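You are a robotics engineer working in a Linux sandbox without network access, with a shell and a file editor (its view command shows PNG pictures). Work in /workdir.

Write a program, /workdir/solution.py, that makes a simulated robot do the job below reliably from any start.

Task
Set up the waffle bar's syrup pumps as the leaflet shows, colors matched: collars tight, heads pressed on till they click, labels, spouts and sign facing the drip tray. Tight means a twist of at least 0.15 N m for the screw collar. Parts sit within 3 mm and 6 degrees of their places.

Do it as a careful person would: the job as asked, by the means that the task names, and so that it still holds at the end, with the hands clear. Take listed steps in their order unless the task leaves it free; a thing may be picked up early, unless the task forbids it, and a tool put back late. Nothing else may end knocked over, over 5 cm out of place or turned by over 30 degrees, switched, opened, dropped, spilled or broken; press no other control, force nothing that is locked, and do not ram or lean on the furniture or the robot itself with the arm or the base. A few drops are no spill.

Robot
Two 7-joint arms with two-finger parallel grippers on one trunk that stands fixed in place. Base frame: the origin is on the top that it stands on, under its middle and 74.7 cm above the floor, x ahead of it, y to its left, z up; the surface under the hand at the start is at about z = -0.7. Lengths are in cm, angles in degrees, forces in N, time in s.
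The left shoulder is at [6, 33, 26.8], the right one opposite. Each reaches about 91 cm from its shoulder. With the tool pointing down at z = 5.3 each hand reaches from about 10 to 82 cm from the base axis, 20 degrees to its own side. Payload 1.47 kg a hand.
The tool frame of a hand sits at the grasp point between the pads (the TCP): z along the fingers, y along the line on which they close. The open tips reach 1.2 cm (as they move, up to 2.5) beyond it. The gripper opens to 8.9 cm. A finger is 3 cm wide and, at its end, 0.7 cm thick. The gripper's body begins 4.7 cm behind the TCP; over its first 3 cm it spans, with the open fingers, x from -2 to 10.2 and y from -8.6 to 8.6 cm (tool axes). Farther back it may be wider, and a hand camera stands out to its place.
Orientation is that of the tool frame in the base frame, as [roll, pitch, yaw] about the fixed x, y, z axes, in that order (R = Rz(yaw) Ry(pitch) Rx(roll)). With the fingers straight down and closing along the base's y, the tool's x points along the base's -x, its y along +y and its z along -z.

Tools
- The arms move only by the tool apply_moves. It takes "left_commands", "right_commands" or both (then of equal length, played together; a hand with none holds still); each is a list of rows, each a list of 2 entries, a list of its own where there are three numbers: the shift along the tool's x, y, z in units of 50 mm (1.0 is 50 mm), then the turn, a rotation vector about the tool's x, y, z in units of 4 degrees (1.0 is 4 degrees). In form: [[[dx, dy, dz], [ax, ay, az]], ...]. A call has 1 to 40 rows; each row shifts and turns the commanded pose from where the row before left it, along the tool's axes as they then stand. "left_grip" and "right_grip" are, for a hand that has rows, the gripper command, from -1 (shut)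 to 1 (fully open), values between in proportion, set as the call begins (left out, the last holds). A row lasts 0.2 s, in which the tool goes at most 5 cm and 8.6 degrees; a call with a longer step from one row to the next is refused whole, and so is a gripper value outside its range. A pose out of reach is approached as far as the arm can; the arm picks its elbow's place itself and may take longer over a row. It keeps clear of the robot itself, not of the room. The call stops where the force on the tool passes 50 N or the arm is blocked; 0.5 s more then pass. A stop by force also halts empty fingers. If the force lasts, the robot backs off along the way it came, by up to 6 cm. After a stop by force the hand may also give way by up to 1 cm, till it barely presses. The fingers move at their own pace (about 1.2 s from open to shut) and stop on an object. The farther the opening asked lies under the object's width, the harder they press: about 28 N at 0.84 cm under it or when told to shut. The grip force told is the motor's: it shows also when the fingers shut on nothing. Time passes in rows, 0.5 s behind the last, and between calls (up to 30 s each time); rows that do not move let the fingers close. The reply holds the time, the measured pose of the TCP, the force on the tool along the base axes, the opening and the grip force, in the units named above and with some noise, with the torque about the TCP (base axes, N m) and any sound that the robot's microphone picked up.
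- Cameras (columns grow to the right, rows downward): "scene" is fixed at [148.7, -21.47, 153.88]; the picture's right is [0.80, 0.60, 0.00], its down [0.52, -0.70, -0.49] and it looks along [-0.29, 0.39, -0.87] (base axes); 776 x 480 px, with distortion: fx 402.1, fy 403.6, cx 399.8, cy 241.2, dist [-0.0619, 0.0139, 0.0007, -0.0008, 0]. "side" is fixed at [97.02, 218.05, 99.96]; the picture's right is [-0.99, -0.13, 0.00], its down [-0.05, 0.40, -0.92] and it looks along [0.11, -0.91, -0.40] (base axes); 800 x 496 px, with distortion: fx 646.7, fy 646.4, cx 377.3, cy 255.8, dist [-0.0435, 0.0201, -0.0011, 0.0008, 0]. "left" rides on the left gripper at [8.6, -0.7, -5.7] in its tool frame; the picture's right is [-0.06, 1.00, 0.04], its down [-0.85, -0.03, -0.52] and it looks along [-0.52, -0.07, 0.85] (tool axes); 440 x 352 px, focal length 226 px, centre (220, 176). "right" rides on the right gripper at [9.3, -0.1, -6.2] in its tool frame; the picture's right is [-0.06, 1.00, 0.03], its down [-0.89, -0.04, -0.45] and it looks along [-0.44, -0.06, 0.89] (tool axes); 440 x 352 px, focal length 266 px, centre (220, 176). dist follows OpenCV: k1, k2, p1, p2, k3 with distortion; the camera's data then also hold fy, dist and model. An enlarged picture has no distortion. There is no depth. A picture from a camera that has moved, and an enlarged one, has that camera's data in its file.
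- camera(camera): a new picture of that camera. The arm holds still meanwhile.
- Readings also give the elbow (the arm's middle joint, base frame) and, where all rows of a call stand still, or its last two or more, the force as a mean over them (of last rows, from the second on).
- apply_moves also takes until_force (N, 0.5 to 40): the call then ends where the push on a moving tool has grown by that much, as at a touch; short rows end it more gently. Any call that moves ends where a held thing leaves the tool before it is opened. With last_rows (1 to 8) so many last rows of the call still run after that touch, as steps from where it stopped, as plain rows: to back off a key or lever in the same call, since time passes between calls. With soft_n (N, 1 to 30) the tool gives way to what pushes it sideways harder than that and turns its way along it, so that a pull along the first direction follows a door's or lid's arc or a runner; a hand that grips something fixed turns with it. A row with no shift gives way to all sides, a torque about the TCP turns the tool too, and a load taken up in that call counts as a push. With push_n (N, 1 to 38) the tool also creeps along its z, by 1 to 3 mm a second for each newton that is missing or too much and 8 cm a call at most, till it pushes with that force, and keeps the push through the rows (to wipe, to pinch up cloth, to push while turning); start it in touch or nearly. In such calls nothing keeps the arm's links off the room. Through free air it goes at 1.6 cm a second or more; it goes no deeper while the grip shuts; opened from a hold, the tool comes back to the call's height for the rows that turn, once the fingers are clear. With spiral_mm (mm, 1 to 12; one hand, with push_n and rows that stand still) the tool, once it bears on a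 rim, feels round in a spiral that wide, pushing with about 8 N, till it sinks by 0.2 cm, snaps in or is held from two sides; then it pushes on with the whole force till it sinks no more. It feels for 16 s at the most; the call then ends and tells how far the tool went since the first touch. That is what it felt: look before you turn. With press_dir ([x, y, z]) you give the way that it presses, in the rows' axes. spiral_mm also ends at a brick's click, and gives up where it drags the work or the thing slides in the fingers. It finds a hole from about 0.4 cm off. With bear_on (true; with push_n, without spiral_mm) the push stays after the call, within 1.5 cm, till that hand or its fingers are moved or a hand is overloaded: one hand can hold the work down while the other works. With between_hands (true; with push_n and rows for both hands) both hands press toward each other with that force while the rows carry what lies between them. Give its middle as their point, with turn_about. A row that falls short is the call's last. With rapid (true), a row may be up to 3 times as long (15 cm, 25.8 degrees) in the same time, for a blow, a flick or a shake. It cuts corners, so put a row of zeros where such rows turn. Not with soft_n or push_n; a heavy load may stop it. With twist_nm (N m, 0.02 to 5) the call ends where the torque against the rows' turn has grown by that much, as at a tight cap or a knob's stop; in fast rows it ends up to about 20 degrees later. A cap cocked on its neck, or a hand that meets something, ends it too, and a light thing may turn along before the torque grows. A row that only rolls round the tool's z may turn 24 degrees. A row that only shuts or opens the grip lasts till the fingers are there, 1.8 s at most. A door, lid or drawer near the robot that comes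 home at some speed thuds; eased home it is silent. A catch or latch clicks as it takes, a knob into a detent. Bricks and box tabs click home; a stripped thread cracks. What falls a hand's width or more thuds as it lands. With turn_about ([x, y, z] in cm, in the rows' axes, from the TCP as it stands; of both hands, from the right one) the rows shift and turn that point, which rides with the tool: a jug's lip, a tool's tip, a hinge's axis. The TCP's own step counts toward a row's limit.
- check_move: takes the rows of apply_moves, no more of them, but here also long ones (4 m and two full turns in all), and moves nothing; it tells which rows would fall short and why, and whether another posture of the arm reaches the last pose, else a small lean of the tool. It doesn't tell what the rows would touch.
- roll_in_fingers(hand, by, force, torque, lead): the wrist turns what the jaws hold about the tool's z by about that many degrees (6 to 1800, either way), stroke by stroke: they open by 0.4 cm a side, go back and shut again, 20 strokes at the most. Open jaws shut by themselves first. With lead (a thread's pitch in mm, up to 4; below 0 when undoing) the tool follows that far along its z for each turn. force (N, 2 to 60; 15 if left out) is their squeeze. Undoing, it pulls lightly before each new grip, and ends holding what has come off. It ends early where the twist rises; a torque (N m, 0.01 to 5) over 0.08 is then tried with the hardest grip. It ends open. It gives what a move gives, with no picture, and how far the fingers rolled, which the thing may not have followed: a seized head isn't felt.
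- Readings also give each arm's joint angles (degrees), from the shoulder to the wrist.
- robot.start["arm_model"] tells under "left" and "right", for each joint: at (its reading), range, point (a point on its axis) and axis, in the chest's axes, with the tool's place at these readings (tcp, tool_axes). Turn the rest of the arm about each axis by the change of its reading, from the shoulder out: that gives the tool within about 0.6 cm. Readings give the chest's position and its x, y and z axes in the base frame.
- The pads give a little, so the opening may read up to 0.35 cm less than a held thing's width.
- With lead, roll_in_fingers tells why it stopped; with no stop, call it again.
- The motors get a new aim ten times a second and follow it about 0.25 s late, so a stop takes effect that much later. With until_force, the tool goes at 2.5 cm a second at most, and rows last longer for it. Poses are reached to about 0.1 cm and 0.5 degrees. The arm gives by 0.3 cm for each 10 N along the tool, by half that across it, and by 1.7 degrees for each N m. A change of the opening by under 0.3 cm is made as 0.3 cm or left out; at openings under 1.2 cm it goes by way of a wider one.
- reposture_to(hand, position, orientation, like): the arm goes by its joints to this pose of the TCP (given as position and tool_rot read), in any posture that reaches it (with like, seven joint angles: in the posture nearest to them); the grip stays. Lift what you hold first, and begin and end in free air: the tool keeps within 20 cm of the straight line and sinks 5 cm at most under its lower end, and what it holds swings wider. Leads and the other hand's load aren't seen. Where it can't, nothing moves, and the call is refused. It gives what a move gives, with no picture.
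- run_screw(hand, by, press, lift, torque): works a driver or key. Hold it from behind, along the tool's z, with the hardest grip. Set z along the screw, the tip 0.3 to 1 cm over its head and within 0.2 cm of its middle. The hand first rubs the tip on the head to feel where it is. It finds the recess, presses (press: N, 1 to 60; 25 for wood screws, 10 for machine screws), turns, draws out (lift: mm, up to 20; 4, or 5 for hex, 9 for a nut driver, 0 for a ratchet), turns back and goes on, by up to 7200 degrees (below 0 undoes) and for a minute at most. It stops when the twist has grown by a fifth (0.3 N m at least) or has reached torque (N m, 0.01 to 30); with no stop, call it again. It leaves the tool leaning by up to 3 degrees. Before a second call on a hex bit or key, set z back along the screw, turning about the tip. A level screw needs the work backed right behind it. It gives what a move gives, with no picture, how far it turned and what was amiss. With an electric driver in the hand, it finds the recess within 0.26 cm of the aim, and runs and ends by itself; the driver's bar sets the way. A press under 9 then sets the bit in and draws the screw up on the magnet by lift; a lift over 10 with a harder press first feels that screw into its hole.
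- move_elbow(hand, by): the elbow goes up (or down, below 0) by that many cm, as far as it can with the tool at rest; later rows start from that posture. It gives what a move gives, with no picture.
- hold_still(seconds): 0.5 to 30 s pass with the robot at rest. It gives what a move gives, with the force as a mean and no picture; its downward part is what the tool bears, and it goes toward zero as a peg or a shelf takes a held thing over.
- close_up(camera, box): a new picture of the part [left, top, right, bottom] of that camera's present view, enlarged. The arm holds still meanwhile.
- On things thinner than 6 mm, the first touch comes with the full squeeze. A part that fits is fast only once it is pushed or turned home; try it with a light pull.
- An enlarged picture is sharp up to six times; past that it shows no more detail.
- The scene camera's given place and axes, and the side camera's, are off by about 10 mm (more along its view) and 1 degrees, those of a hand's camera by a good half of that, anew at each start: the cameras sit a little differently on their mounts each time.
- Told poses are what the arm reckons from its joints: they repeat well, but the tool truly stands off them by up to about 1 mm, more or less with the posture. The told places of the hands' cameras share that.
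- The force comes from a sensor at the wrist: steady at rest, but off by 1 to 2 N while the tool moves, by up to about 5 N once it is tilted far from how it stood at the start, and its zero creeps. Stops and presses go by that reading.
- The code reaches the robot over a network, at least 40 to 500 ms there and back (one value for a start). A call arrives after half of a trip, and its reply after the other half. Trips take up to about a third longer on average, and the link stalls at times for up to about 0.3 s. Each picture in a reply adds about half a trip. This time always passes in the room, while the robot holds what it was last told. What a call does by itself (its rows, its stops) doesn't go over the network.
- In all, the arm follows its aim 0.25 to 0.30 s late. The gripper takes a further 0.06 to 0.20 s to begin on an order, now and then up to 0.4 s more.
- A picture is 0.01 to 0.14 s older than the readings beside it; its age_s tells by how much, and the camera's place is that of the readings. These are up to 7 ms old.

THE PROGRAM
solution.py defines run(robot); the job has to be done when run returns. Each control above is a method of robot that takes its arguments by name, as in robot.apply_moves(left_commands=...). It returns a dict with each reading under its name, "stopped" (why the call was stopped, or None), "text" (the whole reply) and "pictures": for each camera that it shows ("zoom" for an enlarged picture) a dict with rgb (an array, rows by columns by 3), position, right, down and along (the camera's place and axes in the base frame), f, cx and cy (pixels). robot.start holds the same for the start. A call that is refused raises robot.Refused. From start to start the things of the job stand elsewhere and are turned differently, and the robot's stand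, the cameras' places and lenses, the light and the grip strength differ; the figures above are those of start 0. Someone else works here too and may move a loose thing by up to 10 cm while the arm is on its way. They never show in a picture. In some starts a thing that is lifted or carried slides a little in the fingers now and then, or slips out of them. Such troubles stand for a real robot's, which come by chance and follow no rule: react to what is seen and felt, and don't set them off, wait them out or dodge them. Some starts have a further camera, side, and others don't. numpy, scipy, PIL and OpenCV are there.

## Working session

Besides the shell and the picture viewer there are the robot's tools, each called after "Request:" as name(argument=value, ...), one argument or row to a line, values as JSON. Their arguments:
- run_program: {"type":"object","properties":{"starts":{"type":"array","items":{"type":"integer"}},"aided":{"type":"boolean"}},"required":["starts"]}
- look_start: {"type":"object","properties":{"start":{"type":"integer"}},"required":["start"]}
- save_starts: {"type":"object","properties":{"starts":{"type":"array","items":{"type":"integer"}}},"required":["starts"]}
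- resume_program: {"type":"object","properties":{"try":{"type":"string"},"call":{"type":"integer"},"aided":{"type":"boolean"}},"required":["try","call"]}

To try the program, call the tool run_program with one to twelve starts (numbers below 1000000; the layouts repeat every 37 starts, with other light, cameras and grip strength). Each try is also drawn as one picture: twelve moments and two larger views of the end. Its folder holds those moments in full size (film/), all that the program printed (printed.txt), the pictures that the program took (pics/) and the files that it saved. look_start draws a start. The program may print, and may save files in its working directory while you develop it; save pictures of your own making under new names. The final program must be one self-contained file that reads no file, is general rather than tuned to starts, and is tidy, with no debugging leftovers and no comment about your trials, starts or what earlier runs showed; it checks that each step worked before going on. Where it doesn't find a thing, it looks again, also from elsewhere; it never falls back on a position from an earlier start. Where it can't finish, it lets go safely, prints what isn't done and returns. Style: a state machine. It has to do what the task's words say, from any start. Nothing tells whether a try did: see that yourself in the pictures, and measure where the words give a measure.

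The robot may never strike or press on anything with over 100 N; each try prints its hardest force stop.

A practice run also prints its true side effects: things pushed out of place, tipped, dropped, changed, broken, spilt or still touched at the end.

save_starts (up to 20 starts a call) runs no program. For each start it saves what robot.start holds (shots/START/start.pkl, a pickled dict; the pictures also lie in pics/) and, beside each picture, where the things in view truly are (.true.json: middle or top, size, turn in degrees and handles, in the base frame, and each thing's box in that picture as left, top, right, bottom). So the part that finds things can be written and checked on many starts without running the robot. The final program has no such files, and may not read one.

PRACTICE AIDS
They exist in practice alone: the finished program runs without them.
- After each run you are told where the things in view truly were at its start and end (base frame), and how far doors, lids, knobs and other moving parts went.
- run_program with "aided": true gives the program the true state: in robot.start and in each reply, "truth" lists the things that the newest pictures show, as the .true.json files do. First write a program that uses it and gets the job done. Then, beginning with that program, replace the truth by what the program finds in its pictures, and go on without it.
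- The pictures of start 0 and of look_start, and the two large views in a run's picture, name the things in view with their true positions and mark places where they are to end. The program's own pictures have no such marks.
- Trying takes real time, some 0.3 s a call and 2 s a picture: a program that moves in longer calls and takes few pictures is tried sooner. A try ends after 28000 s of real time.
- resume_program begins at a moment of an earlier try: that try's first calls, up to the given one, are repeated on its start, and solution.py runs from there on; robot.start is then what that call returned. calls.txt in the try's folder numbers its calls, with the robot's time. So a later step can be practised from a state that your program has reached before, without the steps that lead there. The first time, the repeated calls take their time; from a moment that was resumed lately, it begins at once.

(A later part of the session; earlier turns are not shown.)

```bash
cd /workdir && cat src/p6_move.py src/p7_plan.py
```

```text
# ------------------------------------------------------------------ moving

OPEN = 8.9
PICTURE = np.array([440, 352])
STILL = [[0, 0, 0], [0, 0, 0]]


class Obstacles:
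    """The table, the board and the things to keep clear of."""

    def __init__(self, board, things):
        self.board, self.things = board, things
        self.cloud = np.vstack([carry(thing.pose, thing.shape.skin) for thing in things])
        self.tree = cKDTree(self.cloud)

    def room(self, shape, pose, most=2.0):
        """How far a shape stays from the things."""
        corners = carry(pose, shape.corners)
        near = self.cloud[self.tree.query_ball_point(carry(pose, shape.middle), shape.radius + most)]
        near = near[((near > corners.min(0) - most) & (near < corners.max(0) + most)).all(1)]
        return shape.distance(carry(inverse(pose), near)).min(initial=most)

    def headroom(self, shape, pose):
        """How far a shape stays from the board and the table."""
        return over_floor(self.board, carry(pose, shape.corners)).min()

    def link_room(self, spines):
        """How far arms stay from everything; each is given by a chain of points along its links."""
        beads = np.stack([spines[:, k] * (1 - share) + spines[:, k + 1] * share
                          for k in range(3) for share in (0.25, 0.5, 0.75, 1)][1:])
        apart = np.minimum(self.tree.query(beads, distance_upper_bound=15)[0], beads[..., 2] - self.board[2, 3])
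        return apart.min(0) - LINK_RADIUS


def sweep(start, goal, long_way=False):
    """Poses a row apart from start to goal; they swing about the vertical the short or the long way."""
    _, _, sine, cosine = Rotation.from_matrix(goal[:3, :3] @ start[:3, :3].T).as_quat()
    spin = (np.degrees(2 * np.arctan2(sine, cosine)) + 180) % 360 - 180
    spin -= np.copysign(360, spin) * long_way
    unspun = placed(turn(-spin * Z) @ goal, goal[:3, 3])
    length, lean = gap(start, unspun)
    shares = np.linspace(0, 1, int(max(length / 3.5, np.hypot(spin, lean) / 8)) + 2)[1:]
    return [placed(turn(spin * share * Z) @ pose, pose[:3, 3]) for share in shares for pose in [blend(start, unspun, share)]]


def at_height(pose, z):
    return placed(pose, (*pose[:2, 3], z))


class Arm:
    """One arm with its gripper and camera; both arms share the readings."""

    def __init__(self, robot, side, readings):
        self.robot, self.side, self.readings = robot, side, readings
        self.chain = Chain(readings["arm_model"][side], readings["chest position"], readings["chest axes"])
        picture = readings["pictures"][side]
        self.mount = inverse(self.pose) @ frame(picture["position"], picture["right"], picture["along"])
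        self.focus, self.lens = picture["f"], Lens()
        self.held, self.hold, self.held_width = None, None, 0.0

    def reading(self, name):
        return np.array(self.readings[f"{self.side}_{name}"])

    @property
    def pose(self):
        T = shift(*self.reading("position"))
        T[:3, :3] = Rotation.from_euler("xyz", self.reading("tool_rot"), degrees=True).as_matrix()
        return T

    @property
    def width(self):
        return float(self.reading("gripper_width"))

    def body(self):
        """The links and the gripper, as things."""
        spine = self.chain.forward(self.reading("joint angles")[None])[1][0, SPINE]
        links = Shape([("vague", rod(a, b, LINK_RADIUS)) for a, b in zip(spine, spine[1:])], [spine], grain=2.5)
        return [Thing("links", links, np.eye(4)), Thing("hand", hand(self.width), self.pose)]

    def call(self, control, **arguments):
        """Calls the robot and keeps its readings; what the hand holds has to stay in it."""
        reply = getattr(self.robot, control)(**arguments)
        self.readings.update(reply)
        if self.held:
            self.held.pose = self.pose @ self.hold
            if "left the tool" in (reply.get("stopped") or "") or self.width < max(self.held_width - 0.8, self.held_width / 2):
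                self.held = None
                raise Trouble("the part slipped out of the fingers")
        return reply

    def rows(self, rows, **options):
        return self.call("apply_moves", **{f"{self.side}_commands": rows}, **options)

    def follow(self, poses, **options):
        """Moves through these poses; gives why it was stopped, if it was."""
        steps = [inverse(a) @ b for a, b in zip([self.pose] + poses, poses)]
        rows = [[list(step[:3, 3] / 5), list(turn_between(np.eye(4), step) / 4)] for step in steps] + [STILL]
        for first in range(0, len(rows), 40):
            reply = self.rows(rows[first:first + 40], **options)
            if reply["stopped"] or any("out of reach" in key for key in reply):
                return reply["stopped"] or "out of reach"
        return None

    def line(self, goal, step=2.0, **options):
        start = self.pose
        length, swing = gap(start, goal)
        shares = np.linspace(0, 1, int(max(length / step, swing / 6)) + 2)[1:]
        return self.follow([blend(start, goal, share) for share in shares], **options)

    def trim(self, goal):
        """Comes to a pose close by as exactly as the arm can."""
        for _ in range(3):
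            length, swing = gap(self.pose, goal)
            if length > 0.025 or swing > 0.2:
                self.line(goal, 0.8)

    def grip(self, width):
        self.rows([STILL], **{f"{self.side}_grip": float(np.clip(2 * width / OPEN - 1, -1, 1))})

    def room(self, obstacles, pose):
        """How far the gripper and what it holds would stay from everything."""
        bodies = [(hand(self.width), pose)] + ([(self.held.shape, pose @ self.hold)] if self.held else [])
        return min(min(obstacles.room(*body), obstacles.headroom(*body)) for body in bodies)

    def route(self, goal, obstacles):
        """The best of some ways to a pose: straight, or up and over."""
        start, best = self.pose, (np.inf, None)
        top, ends = max(start[2, 3], goal[2, 3]), min(self.room(obstacles, start), self.room(obstacles, goal))
        middle = placed(blend(start, goal, 0.5), (42, np.clip(self.chain.points[0, 1], -20, 20), 34))
        ways = [[]] + [[at_height(start, z), at_height(goal, z)] for z in top + np.array([0, 3, 6, 10, 15, 21])]
        for corners in ways + [[at_height(start, max(top, 26)), middle, at_height(goal, max(top, 26))]]:
            for long_way in (False, True):
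                legs = [sweep(a, b, long_way and k == min(len(corners), 1))
                        for k, (a, b) in enumerate(zip([start] + corners, corners + [goal]))]
                poses = [pose for leg in legs for pose in leg]
                joints, reached, spines = self.chain.solve(poses)
                roll = np.unwrap(np.append(self.reading("joint angles")[6], joints[:, 6]), period=360)[1:]
                cost = len(poses) + 30 * np.sum(~reached) + 30 * np.sum(np.abs(roll) > 178)
                cost += 30 * np.sum(obstacles.link_room(spines) < 0)
                for k, leg in enumerate(legs):
                    wanted = min(ends - 0.1, 1.0) if corners and k in (0, len(legs) - 1) else 1.8
                    for pose in leg[:-1] if k == len(legs) - 1 else leg:
                        if cost < best[0]:
                            room = self.room(obstacles, pose)
                            cost += 25 * max(wanted - room, 0) + 1000 * (room < min(ends - 0.1, 0.3))
                best = min(best, (cost, poses, joints[-1], spines[-1, 1]), key=lambda way: way[0])
                if cost == len(poses):
                    return best[1:]
        if best[0] > 1000:
            raise Trouble("there is no free way")
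        return best[1:]

    def travel(self, goal, obstacles):
        """Goes to a pose, clear of the obstacles and with the elbow up."""
        poses, joints, elbow = self.route(goal, obstacles)
        stopped = self.follow(poses)
        if stopped == "out of reach":
            self.line(at_height(self.pose, max(self.pose[2, 3], 32)), 3)
            high = at_height(goal, max(goal[2, 3], 32))
            self.call("reposture_to", hand=self.side, position=list(high[:3, 3]), like=list(np.clip(joints, -170, 170)),
                      orientation=list(Rotation.from_matrix(high[:3, :3]).as_euler("xyz", degrees=True)))
            stopped = self.follow(self.route(goal, obstacles)[0])
        if stopped:
            raise Trouble(f"the {self.side} arm did not get there: {stopped}")
        sag = elbow[2] - self.reading("elbow")[2]
        if sag > 4:
            self.call("move_elbow", hand=self.side, by=float(sag))

    def facing(self, eye):
        """The tool's pose that puts the camera at this pose."""
        return eye @ inverse(self.mount)

    def shoot(self, points=None):
        """A view from the hand's camera, enlarged on these points."""
        low, high = np.zeros(2), PICTURE
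        if points is not None:
            seen = carry(inverse(self.pose @ self.mount @ self.lens.offset), points)
            pixels = np.clip(PICTURE / 2 + self.focus * seen[:, :2] / np.maximum(seen[:, 2:], 1), 0, PICTURE)
            half = PICTURE / 2 * max(np.max(np.ptp(pixels, axis=0) / PICTURE), 0.25)
            middle = np.clip((pixels.min(0) + pixels.max(0)) / 2, half, PICTURE - half)
            low, high = middle - half, middle + half
        reply = self.call("close_up", camera=self.side, box=[round(float(v), 2) for v in (*low, *high)])
        return View(reply["pictures"]["zoom"], self.lens, self.pose, self.width)


# ------------------------------------------------------------------ planning

class Grasp:
    """A way to hold a part: the tool's pose in the part's frame, the width between the pads, and how poor a hold it is."""

    def __init__(self, pose, width, cost):
        self.pose, self.width, self.cost = pose, width, cost


def pinches(tips, width, tilt=0, cost=0.0, spins=(0, 180), about=np.eye(4)):
    """Grasps that close along y with the fingertips at a point, come from above tilted toward x, and are spun about z."""
    tool = shift(*tips) @ turn(tilt * Y) @ DOWN @ shift(z=-reach_of_tips(width))
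    return [Grasp(turn(spin * Z) @ about @ tool @ turn(flip * Z), width, cost) for spin in spins for flip in (0, 180)]


def tilted_pinches(middle, width, depths, tilts, spins, about=np.eye(4)):
    """Pinches round a point at several tilts and depths; the deep and upright ones are the best."""
    return [grasp for tilt in tilts for k, depth in enumerate(depths)
            for grasp in pinches(middle - depth * turn(tilt * Y)[:3, 2], width, tilt, abs(tilt) / 15 + 0.7 * k, spins, about)]


ALL_ROUND = range(0, 360, 15)
ACROSS = turn(90 * Z)
GRASPS = {
    "tray": [g for x in (0, 1, -1, 2, -2, 3.5, -3.5) for g in pinches((x, 2.56, 0.9), 0.29, cost=abs(x))],
    "grate": [g for x in (0, 1, -1, 2, -2, 3, -3, 4.5, -4.5) for g in pinches((x, 0, 0.7), 5.4, cost=abs(x) / 2, spins=[0])],
    "crock": tilted_pinches(5.4 * Z, 5.4, (1.0, 0.3), (0, 15, 30, 45, 60), (0, 90, 180, 270)),
    "barrel": [g for tilt in (0, 20, 35, 45, 55, 65, 75) for k, x in enumerate((-0.4, -0.2, 0.0) if tilt else [0])
               for g in pinches((x, 0, 7.1 + 1.35 * np.sin(np.radians(tilt))), 1.4, tilt, 0.8 * k, ALL_ROUND)],
    "collar": tilted_pinches(0.8 * Z, 3.73, (0.45, 0.2), (0, 20, 45), ALL_ROUND),
    "head": tilted_pinches(1.95 * Z, 2.78, (1.0, 0.5), (0, 20, -20, 45, -45), [0], ACROSS)
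            + [g for side in (20, -20) for g in pinches(0.95 * Z, 2.78, cost=1.5, spins=[90 + side])],
    "sign": tilted_pinches(8.5 * Z, 0.8, (1.8, 0.8), (0, 20, 45), (0, 180))
            + tilted_pinches(7.5 * Z, 5.6, (-0.3, -0.8, -1.1), (45, 60), (0, 180), ACROSS),
}


def strain(arm, poses, obstacles):
    """How awkward these tool poses are for an arm: endless where it can't take them."""
    joints, reached, spines = arm.chain.solve(poses)
    room = obstacles.link_room(spines)
    lean = angle(np.array(poses)[:, :3, 2], -Z)
    cost = ((lean / 45) ** 2 + 2 * ramp(np.abs(joints[:, 6]), 140, 170) + 2 * ramp(joints[:, 3], 55, 36)
            + 3 * ramp(room, 4, 0) + 2 * ramp(np.abs(joints[:, 4]), 70, 140))
    return np.where(reached & (room > 0) & (np.abs(joints[:, 6]) < 170), cost, np.inf)


def squeeze(obstacles, pose, width, way):
    """How wide to open round something of this width, and how tight a fit that is all along the way."""
    best = (np.inf, width + 1)
    if obstacles.headroom(hand(width), pose) > 0.15:
        for play, cost in ((2.2, 0.0), (1.4, 0.4), (0.7, 1.5)):
            if cost < best[0]:
                opened = hand(width + play)
                room = min([obstacles.room(hand(width), pose)] + [obstacles.room(opened, step @ pose) for step in way])
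                best = min(best, (cost + 3 * ramp(room, 0.6, 0.0) if room > 0 else np.inf, width + play))
    return best


def back_along(pose, distances=(0, 1.5, 3.5)):
    return [shift(*-distance * pose[:3, 2]) for distance in distances]


def plan_place(arm, hold, width, place, obstacles):
    """The cost, the part's pose and the opening of the best way to set a held part at its place."""
    seats = [place.seat @ turn(spin * Z) for spin in place.fitting.spins]
    tools = [seat @ inverse(hold) for seat in seats]
    over = shift(z=place.fitting.entry + 1)
    costs = np.max(strain(arm, tools + [over @ tool for tool in tools], obstacles).reshape(2, -1), axis=0)
    best = (np.inf, None, None)
    for i in np.argsort(costs):
        if costs[i] < best[0]:
            tight, opening = squeeze(obstacles, shift(z=place.fitting.drop) @ tools[i], width, back_along(tools[i]))
            best = min(best, (costs[i] + tight, seats[i], opening), key=lambda way: way[0])
    return best


def plan_pick(arm, part, grasps, obstacles, then):
    """The cost, the grasp and the opening of the best way to pick up a part; then(grasp) tells what the rest costs."""
    grasps = [grasp for grasp in grasps if angle((part.pose @ grasp.pose)[:3, 2], -Z) < 66
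              and obstacles.headroom(hand(grasp.width), part.pose @ grasp.pose) > 0.15]
    best = (np.inf, None, None)
    if not grasps:
        return best
    tools = [part.pose @ grasp.pose for grasp in grasps]
    costs = np.max(strain(arm, tools + [shift(z=6) @ tool for tool in tools], obstacles).reshape(2, -1), axis=0)
    costs += [grasp.cost + angle(tool[:3, 1], tool[:3, 1] * [1, 1, 0] + 1e-6) / 15 for grasp, tool in zip(grasps, tools)]
    picks = []
    for i in np.argsort(costs)[:np.isfinite(costs).sum()]:
        if len(picks) < 24:
            tight, opening = squeeze(obstacles, tools[i], grasps[i].width, back_along(tools[i]) + [shift(z=2), shift(z=5)])
            picks += [(costs[i] + tight, grasps[i], opening)] * bool(tight < np.inf)
    for cost, grasp, opening in sorted(picks, key=lambda pick: pick[0]):
        if cost < best[0]:
            best = min(best, (cost + then(grasp), grasp, opening), key=lambda way: way[0])
    return best


def eye_at(target, bearing, height, distance):
    """A camera that looks at a target along a bearing, from so many degrees above it."""
    return shift(*target) @ turn(bearing * Z) @ turn((height - 90) * Y) @ frame(distance * Z, Y, -Z)


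def plan_look(arm, points, distance, obstacles, earlier=(), front=None):
    """A tool pose from which the camera sees these points well, and from another side than in the earlier views."""
    target = (points.min(0) + points.max(0)) / 2
    eyes = [eye_at(target, bearing, height, distance + more)
            for bearing in range(0, 360, 20) for height in (42, 54, 66, 80) for more in (0, 7)]
    tools = [arm.facing(eye) for eye in eyes]
    places = np.array(eyes)[:, :3, 3] - target
    costs = 0.5 * strain(arm, tools, obstacles) + np.linalg.norm(places, axis=1) / 7 + 1.5 * ramp(angle(places, Z), 45, 10)
    costs += [gap(arm.pose, tool)[1] / 150 for tool in tools]
    costs += sum(5 * ramp(angle(places, view.pose[:3, 3] - target), 65, 0) for view in earlier)
    if front is not None:
        costs += angle(places, front) / 12
    best = (np.inf, None)
    for i in np.argsort(costs):
        if costs[i] < best[0] and arm.room(obstacles, tools[i]) > 1.9:
            hidden = 1 - in_sight(points, eyes[i][:3, 3], obstacles.things, 0.0).mean()
            best = min(best, (costs[i] + 6 * hidden, tools[i]), key=lambda way: way[0])
    if best[1] is None:
        raise Trouble("there is no place to look from")
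    return best[1]
```

```bash
cd /workdir && cat src/p8_job.py
```

```text
# ------------------------------------------------------------------ the job

class Fitting:
    """How a part goes home.

    Its seat is so high over the board; it may touch from the entry above that, stand proud until it is screwed or
    pressed on, be let drop by a little, and be turned by any of the spins.
    """

    def __init__(self, height, entry, proud=0.0, drop=0.0, spins=(0,)):
        self.height, self.entry, self.proud, self.drop, self.spins = height, entry, proud, drop, spins


FITTINGS = {"tray": Fitting(0.7, 0.7, spins=(0, 180)),
            "grate": Fitting(1.9, 0.6, drop=0.45, spins=(0, 180)),
            "crock": Fitting(1.2, 2.6),
            "barrel": Fitting(3.6, 6.6, spins=ALL_ROUND),
            "collar": Fitting(9.3, 4.5, proud=0.6, spins=ALL_ROUND),
            "head": Fitting(12.35, 1.45, proud=0.9),
            "sign": Fitting(1.8, 2.0)}
TABLE = np.array([(20, -66), (82, 70)])
SURVEY = [(38, 46, 42, 0, 80), (38, 22, 42, 0, 80), (40, -2, 32, 0, 72), (48, 22, 32, -90, 60),
          (70, 6, 30, 180, 55), (60, 14, 42, 180, 85), (58, 42, 42, 180, 80), (46, 42, 42, 180, 80)]
SURE, TRIES, TWIST = 0.15, 6, 0.25


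class Place:
    """Where one part has to end, and the place that it sits on."""

    def __init__(self, name, seat, colour=None, base=None):
        self.name, self.colour, self.base, self.fitting = name, colour, base, FITTINGS[name]
        self.seat = seat @ shift(z=self.fitting.height)
        self.part, self.secured, self.done, self.tries = None, False, False, 0

    def __str__(self):
        return f"{self.colour} {self.name}" if self.colour else f"{self.name} on the {self.base}" if self.base else self.name

    def misfit(self, pose):
        """How far a pose is off this place: sideways, upward and turned."""
        offset = carry(inverse(self.seat) @ pose, self.part.shape.middle) - self.part.shape.middle
        turned = angle(pose[:3, 2], Z)
        if self.fitting.spins is not ALL_ROUND:
            turned = min(gap(self.seat @ turn(spin * Z), pose)[1] for spin in self.fitting.spins)
        return np.linalg.norm(offset[:2]), offset[2], turned


def surroundings(thing, margin):
    """Points that enclose a thing with a margin."""
    corners = carry(thing.pose, thing.shape.corners)
    return np.vstack([corners + margin * way for way in (X, -X, Y, -Y)])


def sprinkle(thing):
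    """A few points all over a thing."""
    return carry(thing.pose, thing.shape.skin[::len(thing.shape.skin) // 50])


class Job:
    """The state machine: each state is a method that gives the next one."""

    def __init__(self, robot):
        readings = dict(robot.start)
        self.robot, self.arms = robot, [Arm(robot, side, readings) for side in ("right", "left")]
        self.board = shift(42, 0, 0) @ turn(90 * Z)
        self.things = [Thing("clutter", Shape([("vague", box((-60, 60), (-35, 15), (0, 12)))], [loop(1, 1, 0)], 2.0), self.board)]
        self.places, self.place, self.arm, self.views = [], None, self.arms[0], []
        self.grasp, self.opening, self.setbacks = None, OPEN, 0

    def run(self):
        state = self.survey
        while state:
            try:
                state = state()
            except (Trouble, self.robot.Refused) as trouble:
                print(f"{self.place or 'survey'}: {trouble}")
                self.setbacks += 1
                if self.place:
                    self.place.tries += 1
                state = None if state == self.finish else self.finish if self.setbacks > 40 else self.recover
        missing = [str(place) for place in self.places if not place.done] if self.places else ["everything"]
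        print(f"Not done: {', '.join(missing)}." if missing else "The syrup pumps are set up.")

    # -------------------------------------------------------------- getting about and looking

    def other(self, arm):
        return self.arms[arm is self.arms[0]]

    def besides(self, *left_out):
        """The known things and the other arm, but for these."""
        return [thing for thing in self.things if thing not in left_out] + self.other(self.arm).body()

    def obstacles(self, *left_out):
        return Obstacles(self.board, self.besides(self.arm.held, *left_out))

    def travel(self, pose):
        self.arm.travel(pose, self.obstacles())

    def park(self):
        side = np.sign(self.arm.chain.points[0, 1])
        rest = shift(36, 58 * side, 30) @ turn(-90 * side * Z) @ DOWN
        if gap(self.arm.pose, rest)[0] > 3:
            self.travel(rest)

    def use(self, arm):
        """Goes on with this arm, with the other one out of its way."""
        self.arm = self.other(arm)
        self.park()
        self.arm = arm

    def nearer(self, point):
        return self.arms[int(point[1] > (-4 if self.arm is self.arms[1] else 4))]

    def look(self, points, framed, distance, earlier=(), front=None, left_out=None):
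        """A view of some points from a new side, enlarged to what is framed."""
        if not self.arm.held and self.arm.width < OPEN - 0.5:
            self.arm.grip(OPEN)
        obstacles = self.obstacles()
        obstacles.things = [thing for thing in obstacles.things if thing is not left_out]
        self.arm.travel(plan_look(self.arm, points, distance, obstacles, earlier, front), obstacles)
        return self.arm.shoot(framed)

    def look_at(self, thing, earlier, front=None):
        distance = 18 + 0.7 * thing.shape.radius
        return self.look(sprinkle(thing), surroundings(thing, 4), distance, earlier, front, thing)

    def tour(self, offset=0):
        """Views of the whole table, from both hands."""
        views = []
        for arm in self.arms:
            self.use(arm)
            arm.grip(OPEN)
            side = np.sign(arm.chain.points[0, 1])
            for x, y, z, bearing, height in SURVEY:
                self.travel(arm.facing(eye_at((x, (y + offset) * side, z), (bearing + 3 * offset) * side, height, 0)))
                views.append(arm.shoot())
        return views

    def note(self, name, colour, views, area, count=1, guesses=()):
        """Adds the likeliest things of a kind in these views to the known ones."""
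        if name == "barrel":
            guesses = [self.board @ shift(*tube) @ shift(z=0.3) for tube in TUBES]
        if name == "sign":
            guesses = [self.board @ shift(*STAND)]
        added = []
        for score, pose in search(name, colour, views, self.things, self.board, area, guesses):
            thing = Thing(name, KINDS[name].shape, pose, colour)
            if score > 0.6 * SURE and len(added) < count and outside(added, sprinkle(thing), 0.3).mean() > 0.8:
                added.append(thing)
        self.things += added
        return added

    def forget(self, part):
        self.things.remove(part)
        self.place.part, self.place.secured = None, False

    # -------------------------------------------------------------- states

    def survey(self):
        """Finds the caddy, sets the cameras right by it, reads its labels and finds the parts."""
        views = self.tour(4 * (self.setbacks % 3))
        lenses = [arm.lens for arm in self.arms]
        best = (0.0, None, None)
        for lens in lenses:
            lens.offset, lens.cast = np.eye(4), np.zeros(3, np.float32)
        for _, pose in distinct(search("caddy", None, views, [], self.board, TABLE))[:3]:
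            for lens in lenses:
                lens.offset = np.eye(4)
            for reach in (3, 1.5, 1, 0.5):
                pose, share = fit(CADDY, pose, views, reach=reach, slack=(3, 3, 2, 0.01, 0.01, 5), lenses=lenses)
            best = max(best, (share, pose, [lens.offset for lens in lenses]), key=lambda way: way[0])
        if best[0] < 0.45:
            raise Trouble("the caddy was not found")
        self.board = board = best[1]
        self.things = [Thing("caddy", CADDY, board), Thing("holders", HOLDERS, board)]
        wood = carry(board, box(range(-37, 43, 2), range(-27, 5, 2), [0]))
        for lens, lens.offset in zip(lenses, best[2]):
            colours = np.vstack([view.colours(wood[view.shows(wood, self.things)]) for view in views if view.lens is lens])
            lens.cast = np.float32(np.median(colours, 0) - np.log([225, 200, 150]))
        behind = [board @ shift(x, y, -0.8) @ turn(spin * Z) for x in range(-10, 11, 4) for y in (17, 20, 23, 26) for spin in (-6, 0, 6)]
        self.note("leaflet", None, views, None, guesses=behind)
        self.note("sign", None, views, None)
        for name, colours, count in (("grate", [None], 1), ("tray", [None], 1), ("crock", COLOURS, 1), ("head", COLOURS, 1),
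                                     ("collar", [None], 3), ("barrel", [None], 3)):
            for colour in colours:
                self.note(name, colour, views, TABLE, count)
        return self.read_labels

    def read_labels(self):
        """Reads which colour belongs in which pocket, and lists the places in the leaflet's order."""
        board = self.board
        patches = [box(x + np.linspace(-2.6, 2.6, 12), [-4.02], (2.1, 2.5, 2.9)) for x in POCKETS]
        points, views = carry(board, np.vstack(patches)), []
        while len(views) < 3:
            views.append(self.look(points, points, 24, views, -board[:3, 1]))
            shares = [{colour: wears(colour, board, patch, views, self.things[1:]) or 0 for colour in COLOURS} for patch in patches]
            orders = sorted((sum(share[colour] for share, colour in zip(shares, order)), order)
                            for order in itertools.permutations(COLOURS))
            if orders[-1][0] > orders[-2][0] + 0.2:
                break
        pockets = [(board @ shift(x), colour) for x, colour in zip(POCKETS, orders[-1][1])]
        tray = Place("tray", board @ shift(*RECESS))
        crocks = [Place("crock", seat, colour) for seat, colour in pockets]
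        barrels = [Place("barrel", seat, None, crock) for (seat, _), crock in zip(pockets, crocks)]
        collars = [Place("collar", seat, None, barrel) for (seat, _), barrel in zip(pockets, barrels)]
        heads = [Place("head", seat, colour, barrel) for (seat, colour), barrel in zip(pockets, barrels)]
        self.places = [tray, Place("grate", board @ shift(*RECESS), None, tray), *crocks, *barrels, *collars, *heads,
                       Place("sign", board @ shift(*SLOT))]
        return self.choose

    def choose(self):
        """Takes the next place of the leaflet's present step, and a part for it."""
        waiting = [place for place in self.places if not place.done]
        waiting = [place for place in waiting if place.name == waiting[0].name and place.tries < TRIES]
        if not waiting:
            return self.finish
        self.place = place = min(waiting, key=lambda each: each.tries // 2)
        taken = [each.part for each in self.places]
        loose = [thing for thing in self.things if (thing.name, thing.colour) == (place.name, place.colour) and thing not in taken]
        place.part = place.part or (loose[0] if loose else None)
        if place.base:
            base = place.base.part
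            place.seat[:2, 3] = carry(base.pose, base.shape.corners[:, 2].max() * Z)[:2]
        return self.locate if place.part else self.seek

    def seek(self):
        """Looks over the whole table again for a part that is missing."""
        if not self.note(self.place.name, self.place.colour, self.tour((5, -6, 9)[self.place.tries % 3]), TABLE):
            raise Trouble("the part was not found")
        return self.choose

    def trace(self):
        """Looks for a part round where it last was."""
        place, views = self.place, []
        spot = np.append(np.clip(place.part.middle[:2], *TABLE), self.board[2, 3] + 2)
        self.forget(place.part)
        while len(views) < 3:
            views.append(self.look(box((-8, 0, 8), (-8, 0, 8), [0]) + spot, None, 27, views))
        self.note(place.name, place.colour, views, np.clip([spot[:2] - 16, spot[:2] + 16], *TABLE))
        raise Trouble("the part is not where it was")

    def locate(self):
        """Looks closely at the part from several sides."""
        place, part = self.place, self.place.part
        self.use(self.nearer(part.middle))
        self.views = views = []
        while len(views) < 3:
            views.append(self.look_at(part, views))
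        others = self.besides(part)
        reach = part.shape.radius + 1
        score, pose = search(part.name, part.colour, views, others, self.board,
                             [part.middle[:2] - reach, part.middle[:2] + reach], [part.pose])[0]
        if score < SURE:
            return self.trace
        moved = np.linalg.norm(carry(pose, part.shape.middle) - part.middle)
        part.pose = pose
        if moved > 2.5:
            raise Trouble("the part is not where it was")
        self.refine(part, views)
        while part.name in MARKS:
            pose = marked_way(part, views, others)
            if pose is not None:
                part.pose = pose
                break
            if len(views) > 5:
                raise Trouble("the part's front can't be seen")
            views.append(self.look_at(part, views))
        return self.plan

    def refine(self, part, views):
        """Fits a part to these views; one that nearly stands upright does so."""
        others = self.besides(part)
        pose, _ = fit(part.shape, part.pose, views, others, 0.4)
        if angle(pose[:3, 2], Z) < np.degrees(0.15 / part.shape.radius) + 1:
            upright = frame((0, 0, 0), pose[:3, 0], Z)
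            upright = placed(upright, carry(pose, part.shape.middle) - carry(upright, part.shape.middle))
            pose, _ = fit(part.shape, upright, views, others, 0.3, (1, 1, 1, 0.01, 0.01, 15))
        part.pose = pose

    def plan(self):
        """Chooses the arm and the grasp."""
        place, part = self.place, self.place.part
        if place.fitting.spins is ALL_ROUND:
            part.pose = frame(part.pose[:3, 3], Z + 0.01 * X, part.pose[:3, 2])
        obstacles = Obstacles(self.board, [thing for thing in self.things if thing is not part])
        for arm in (self.arm, self.other(self.arm)):
            cost, self.grasp, self.opening = plan_pick(
                arm, part, GRASPS[part.name], obstacles,
                lambda grasp: plan_place(arm, inverse(grasp.pose), grasp.width, place, obstacles)[0])
            if cost < np.inf:
                self.use(arm)
                return self.pick
        raise Trouble("there is no way to grasp the part")

    def pick(self):
        """Makes sure that the part is still there, grasps it and lifts it."""
        arm, part, grasp = self.arm, self.place.part, self.grasp
        arm.grip(max(self.opening, 5))
        self.travel(part.pose @ grasp.pose @ shift(z=-4 - max(carry(inverse(grasp.pose), part.shape.corners)[:, 2].min() * -1, 0)))
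        view = arm.shoot(surroundings(part, 2))
        pose, share = fit(part.shape, part.pose, [view], self.besides(part), 0.6, (0.5, 0.5, 0.03, 0.5, 0.5, 3))
        if share < 0.2 or gap(pose, part.pose)[0] > 0.45:
            raise Trouble("the part is not where it was")
        self.refine(part, self.views + [view])
        goal = part.pose @ grasp.pose
        arm.grip(self.opening)
        arm.trim(goal @ shift(z=-2.5))
        if arm.line(goal, 0.25, until_force=5):
            if gap(arm.pose, goal)[0] > 0.3:
                raise Trouble("the fingers met something")
            arm.line(goal @ shift(z=-0.25))
        arm.grip(0)
        if abs(arm.width - grasp.width) > min(0.3, 0.6 * grasp.width):
            raise Trouble("the fingers did not get the part")
        arm.held, arm.hold, arm.held_width = part, inverse(arm.pose) @ part.pose, arm.width
        lift = 7.5 if part.name == "barrel" and part.pose[2, 2] > 0.7 else 3.5
        if arm.line(shift(z=lift) @ arm.pose, 0.5, until_force=20):
            raise Trouble("the part is caught")
        return self.carry_over

    def carry_over(self):
        """Brings the part over its place and lines it up by the hand's camera."""
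        arm, place, part = self.arm, self.place, self.place.part
        self.review_hold()
        cost, seat, self.opening = plan_place(arm, arm.hold, arm.held_width, place, self.obstacles())
        if cost == np.inf:
            raise Trouble("the part can't be set in the way it is held")
        self.goal = seat
        over = shift(z=place.fitting.entry + 1) @ seat
        self.travel(shift(z=1.5) @ over @ inverse(arm.hold))
        for _ in range(3):
            arm.trim(over @ inverse(arm.hold))
            if self.review_hold() < 0.1:
                break
        arm.trim(over @ inverse(arm.hold))
        return self.insert

    def review_hold(self):
        """Sees how the part lies in the fingers; gives how far that differs from what was thought."""
        arm, part = self.arm, self.arm.held
        view = arm.shoot(surroundings(part, 1.5))
        pose, _ = fit(part.shape, part.pose, [view], (), 0.6, (0.1, 0.02, 0.1, 0.2, 2, 1), arm.pose)
        change = np.linalg.norm(carry(pose, part.shape.corners) - carry(part.pose, part.shape.corners), axis=1).max()
        part.pose, arm.hold = pose, inverse(arm.pose) @ pose
        return change

    def above_seat(self):
        return self.arm.held.pose[2, 3] - self.place.seat[2, 3]

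    def insert(self):
        """Lowers the part into its place, feeling for the opening where it lands on the rim."""
        arm, fitting = self.arm, self.place.fitting
        enough = fitting.proud + max(fitting.drop, 0.3)
        arm.line(shift(z=fitting.proud - 0.3) @ self.goal @ inverse(arm.hold), 0.12, until_force=4)
        down = list(-arm.pose[2, :3])
        if self.above_seat() > enough:
            arm.rows([STILL] * 4, push_n=10, spiral_mm=4, press_dir=down)
        if self.above_seat() > enough:
            raise Trouble("the part does not go in")
        if self.place.name == "head":
            self.place.secured = "snap" in str(arm.rows([STILL] * 12, push_n=24, press_dir=down).get("heard"))
        self.let_go()
        return {"collar": self.tighten, "head": self.press}.get(self.place.name, self.check)

    def let_go(self):
        """Eases off, opens the fingers and draws them back."""
        arm = self.arm
        arm.held = None
        arm.grip(self.opening)
        arm.line(arm.pose @ shift(z=-6), 1.0)

    def over_pump(self, tips, width):
        """The easiest pose with the tool straight down on this place's axis and its fingertips so high over the seat."""
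        seat = self.place.seat
        tools = [seat @ shift(z=tips + reach_of_tips(width)) @ turn(spin * Z) @ DOWN for spin in ALL_ROUND]
        costs = strain(self.arm, tools, self.obstacles()) + [gap(tool, self.arm.pose)[1] / 90 for tool in tools]
        return tools[np.argmin(costs)]

    def tighten(self):
        """Screws the collar down until the twist rises."""
        arm, place = self.arm, self.place
        tool = self.over_pump(place.fitting.proud + 0.35, 3.73)
        arm.grip(5.5)
        self.travel(shift(z=6) @ tool)
        if arm.line(tool, 0.4, until_force=5):
            raise Trouble("the fingers met something")
        arm.trim(tool)
        for _ in range(3):
            reply = arm.call("roll_in_fingers", hand=arm.side, by=540, force=15, torque=TWIST, lead=3.0)
            if "rose to the torque" in (reply["stopped"] or ""):
                place.secured = True
                break
        arm.line(shift(z=7) @ arm.pose, 1.0)
        if not place.secured:
            raise Trouble("the collar does not come tight")
        return self.check

    def press(self):
        """Presses on the head with the shut fingertips until it clicks."""
        arm, place = self.arm, self.place
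        if not place.secured:
            tool = self.over_pump(2.5, 0)
            arm.grip(0)
            self.travel(shift(z=3) @ tool)
            arm.line(tool, 0.15, until_force=4)
            place.secured = "snap" in str(arm.rows([STILL] * 14, push_n=38).get("heard"))
            arm.line(shift(z=6) @ arm.pose, 1.0)
        return self.check

    def check(self):
        """Looks whether the part sits at its place."""
        place, part = self.place, self.place.part
        part.pose, views = placed(self.goal, place.seat[:3, 3]), []
        while len(views) < 2:
            views.append(self.look_at(part, views, None if views else -self.board[:3, 1]))
        score, part.pose = search(part.name, part.colour, views, self.besides(part), self.board, None, [part.pose])[0]
        self.refine(part, views)
        sideways, upward, turned = place.misfit(part.pose)
        if sideways > 0.3 or abs(upward) > 0.3 or turned > 6:
            raise Trouble("the part does not sit right")
        place.done = True
        return self.choose

    def recover(self):
        """Gets clear after a setback."""
        arm = self.arm
        if not self.places:
            return self.survey if self.setbacks < 3 else self.finish
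        if arm.held:
            arm.line(shift(z=self.place.fitting.entry + 1) @ arm.pose, 0.5)
            return self.carry_over if self.place.tries < TRIES else self.finish
        if arm.room(self.obstacles(), arm.pose) < 1.5:
            arm.grip(max(arm.width + 0.8, self.opening))
            arm.line(arm.pose @ shift(z=-6), 1.0)
        return self.choose

    def finish(self):
        """Takes both hands out of the way."""
        for self.arm in (self.arm, self.other(self.arm)):
            self.park()


def run(robot):
    Job(robot).run()
```

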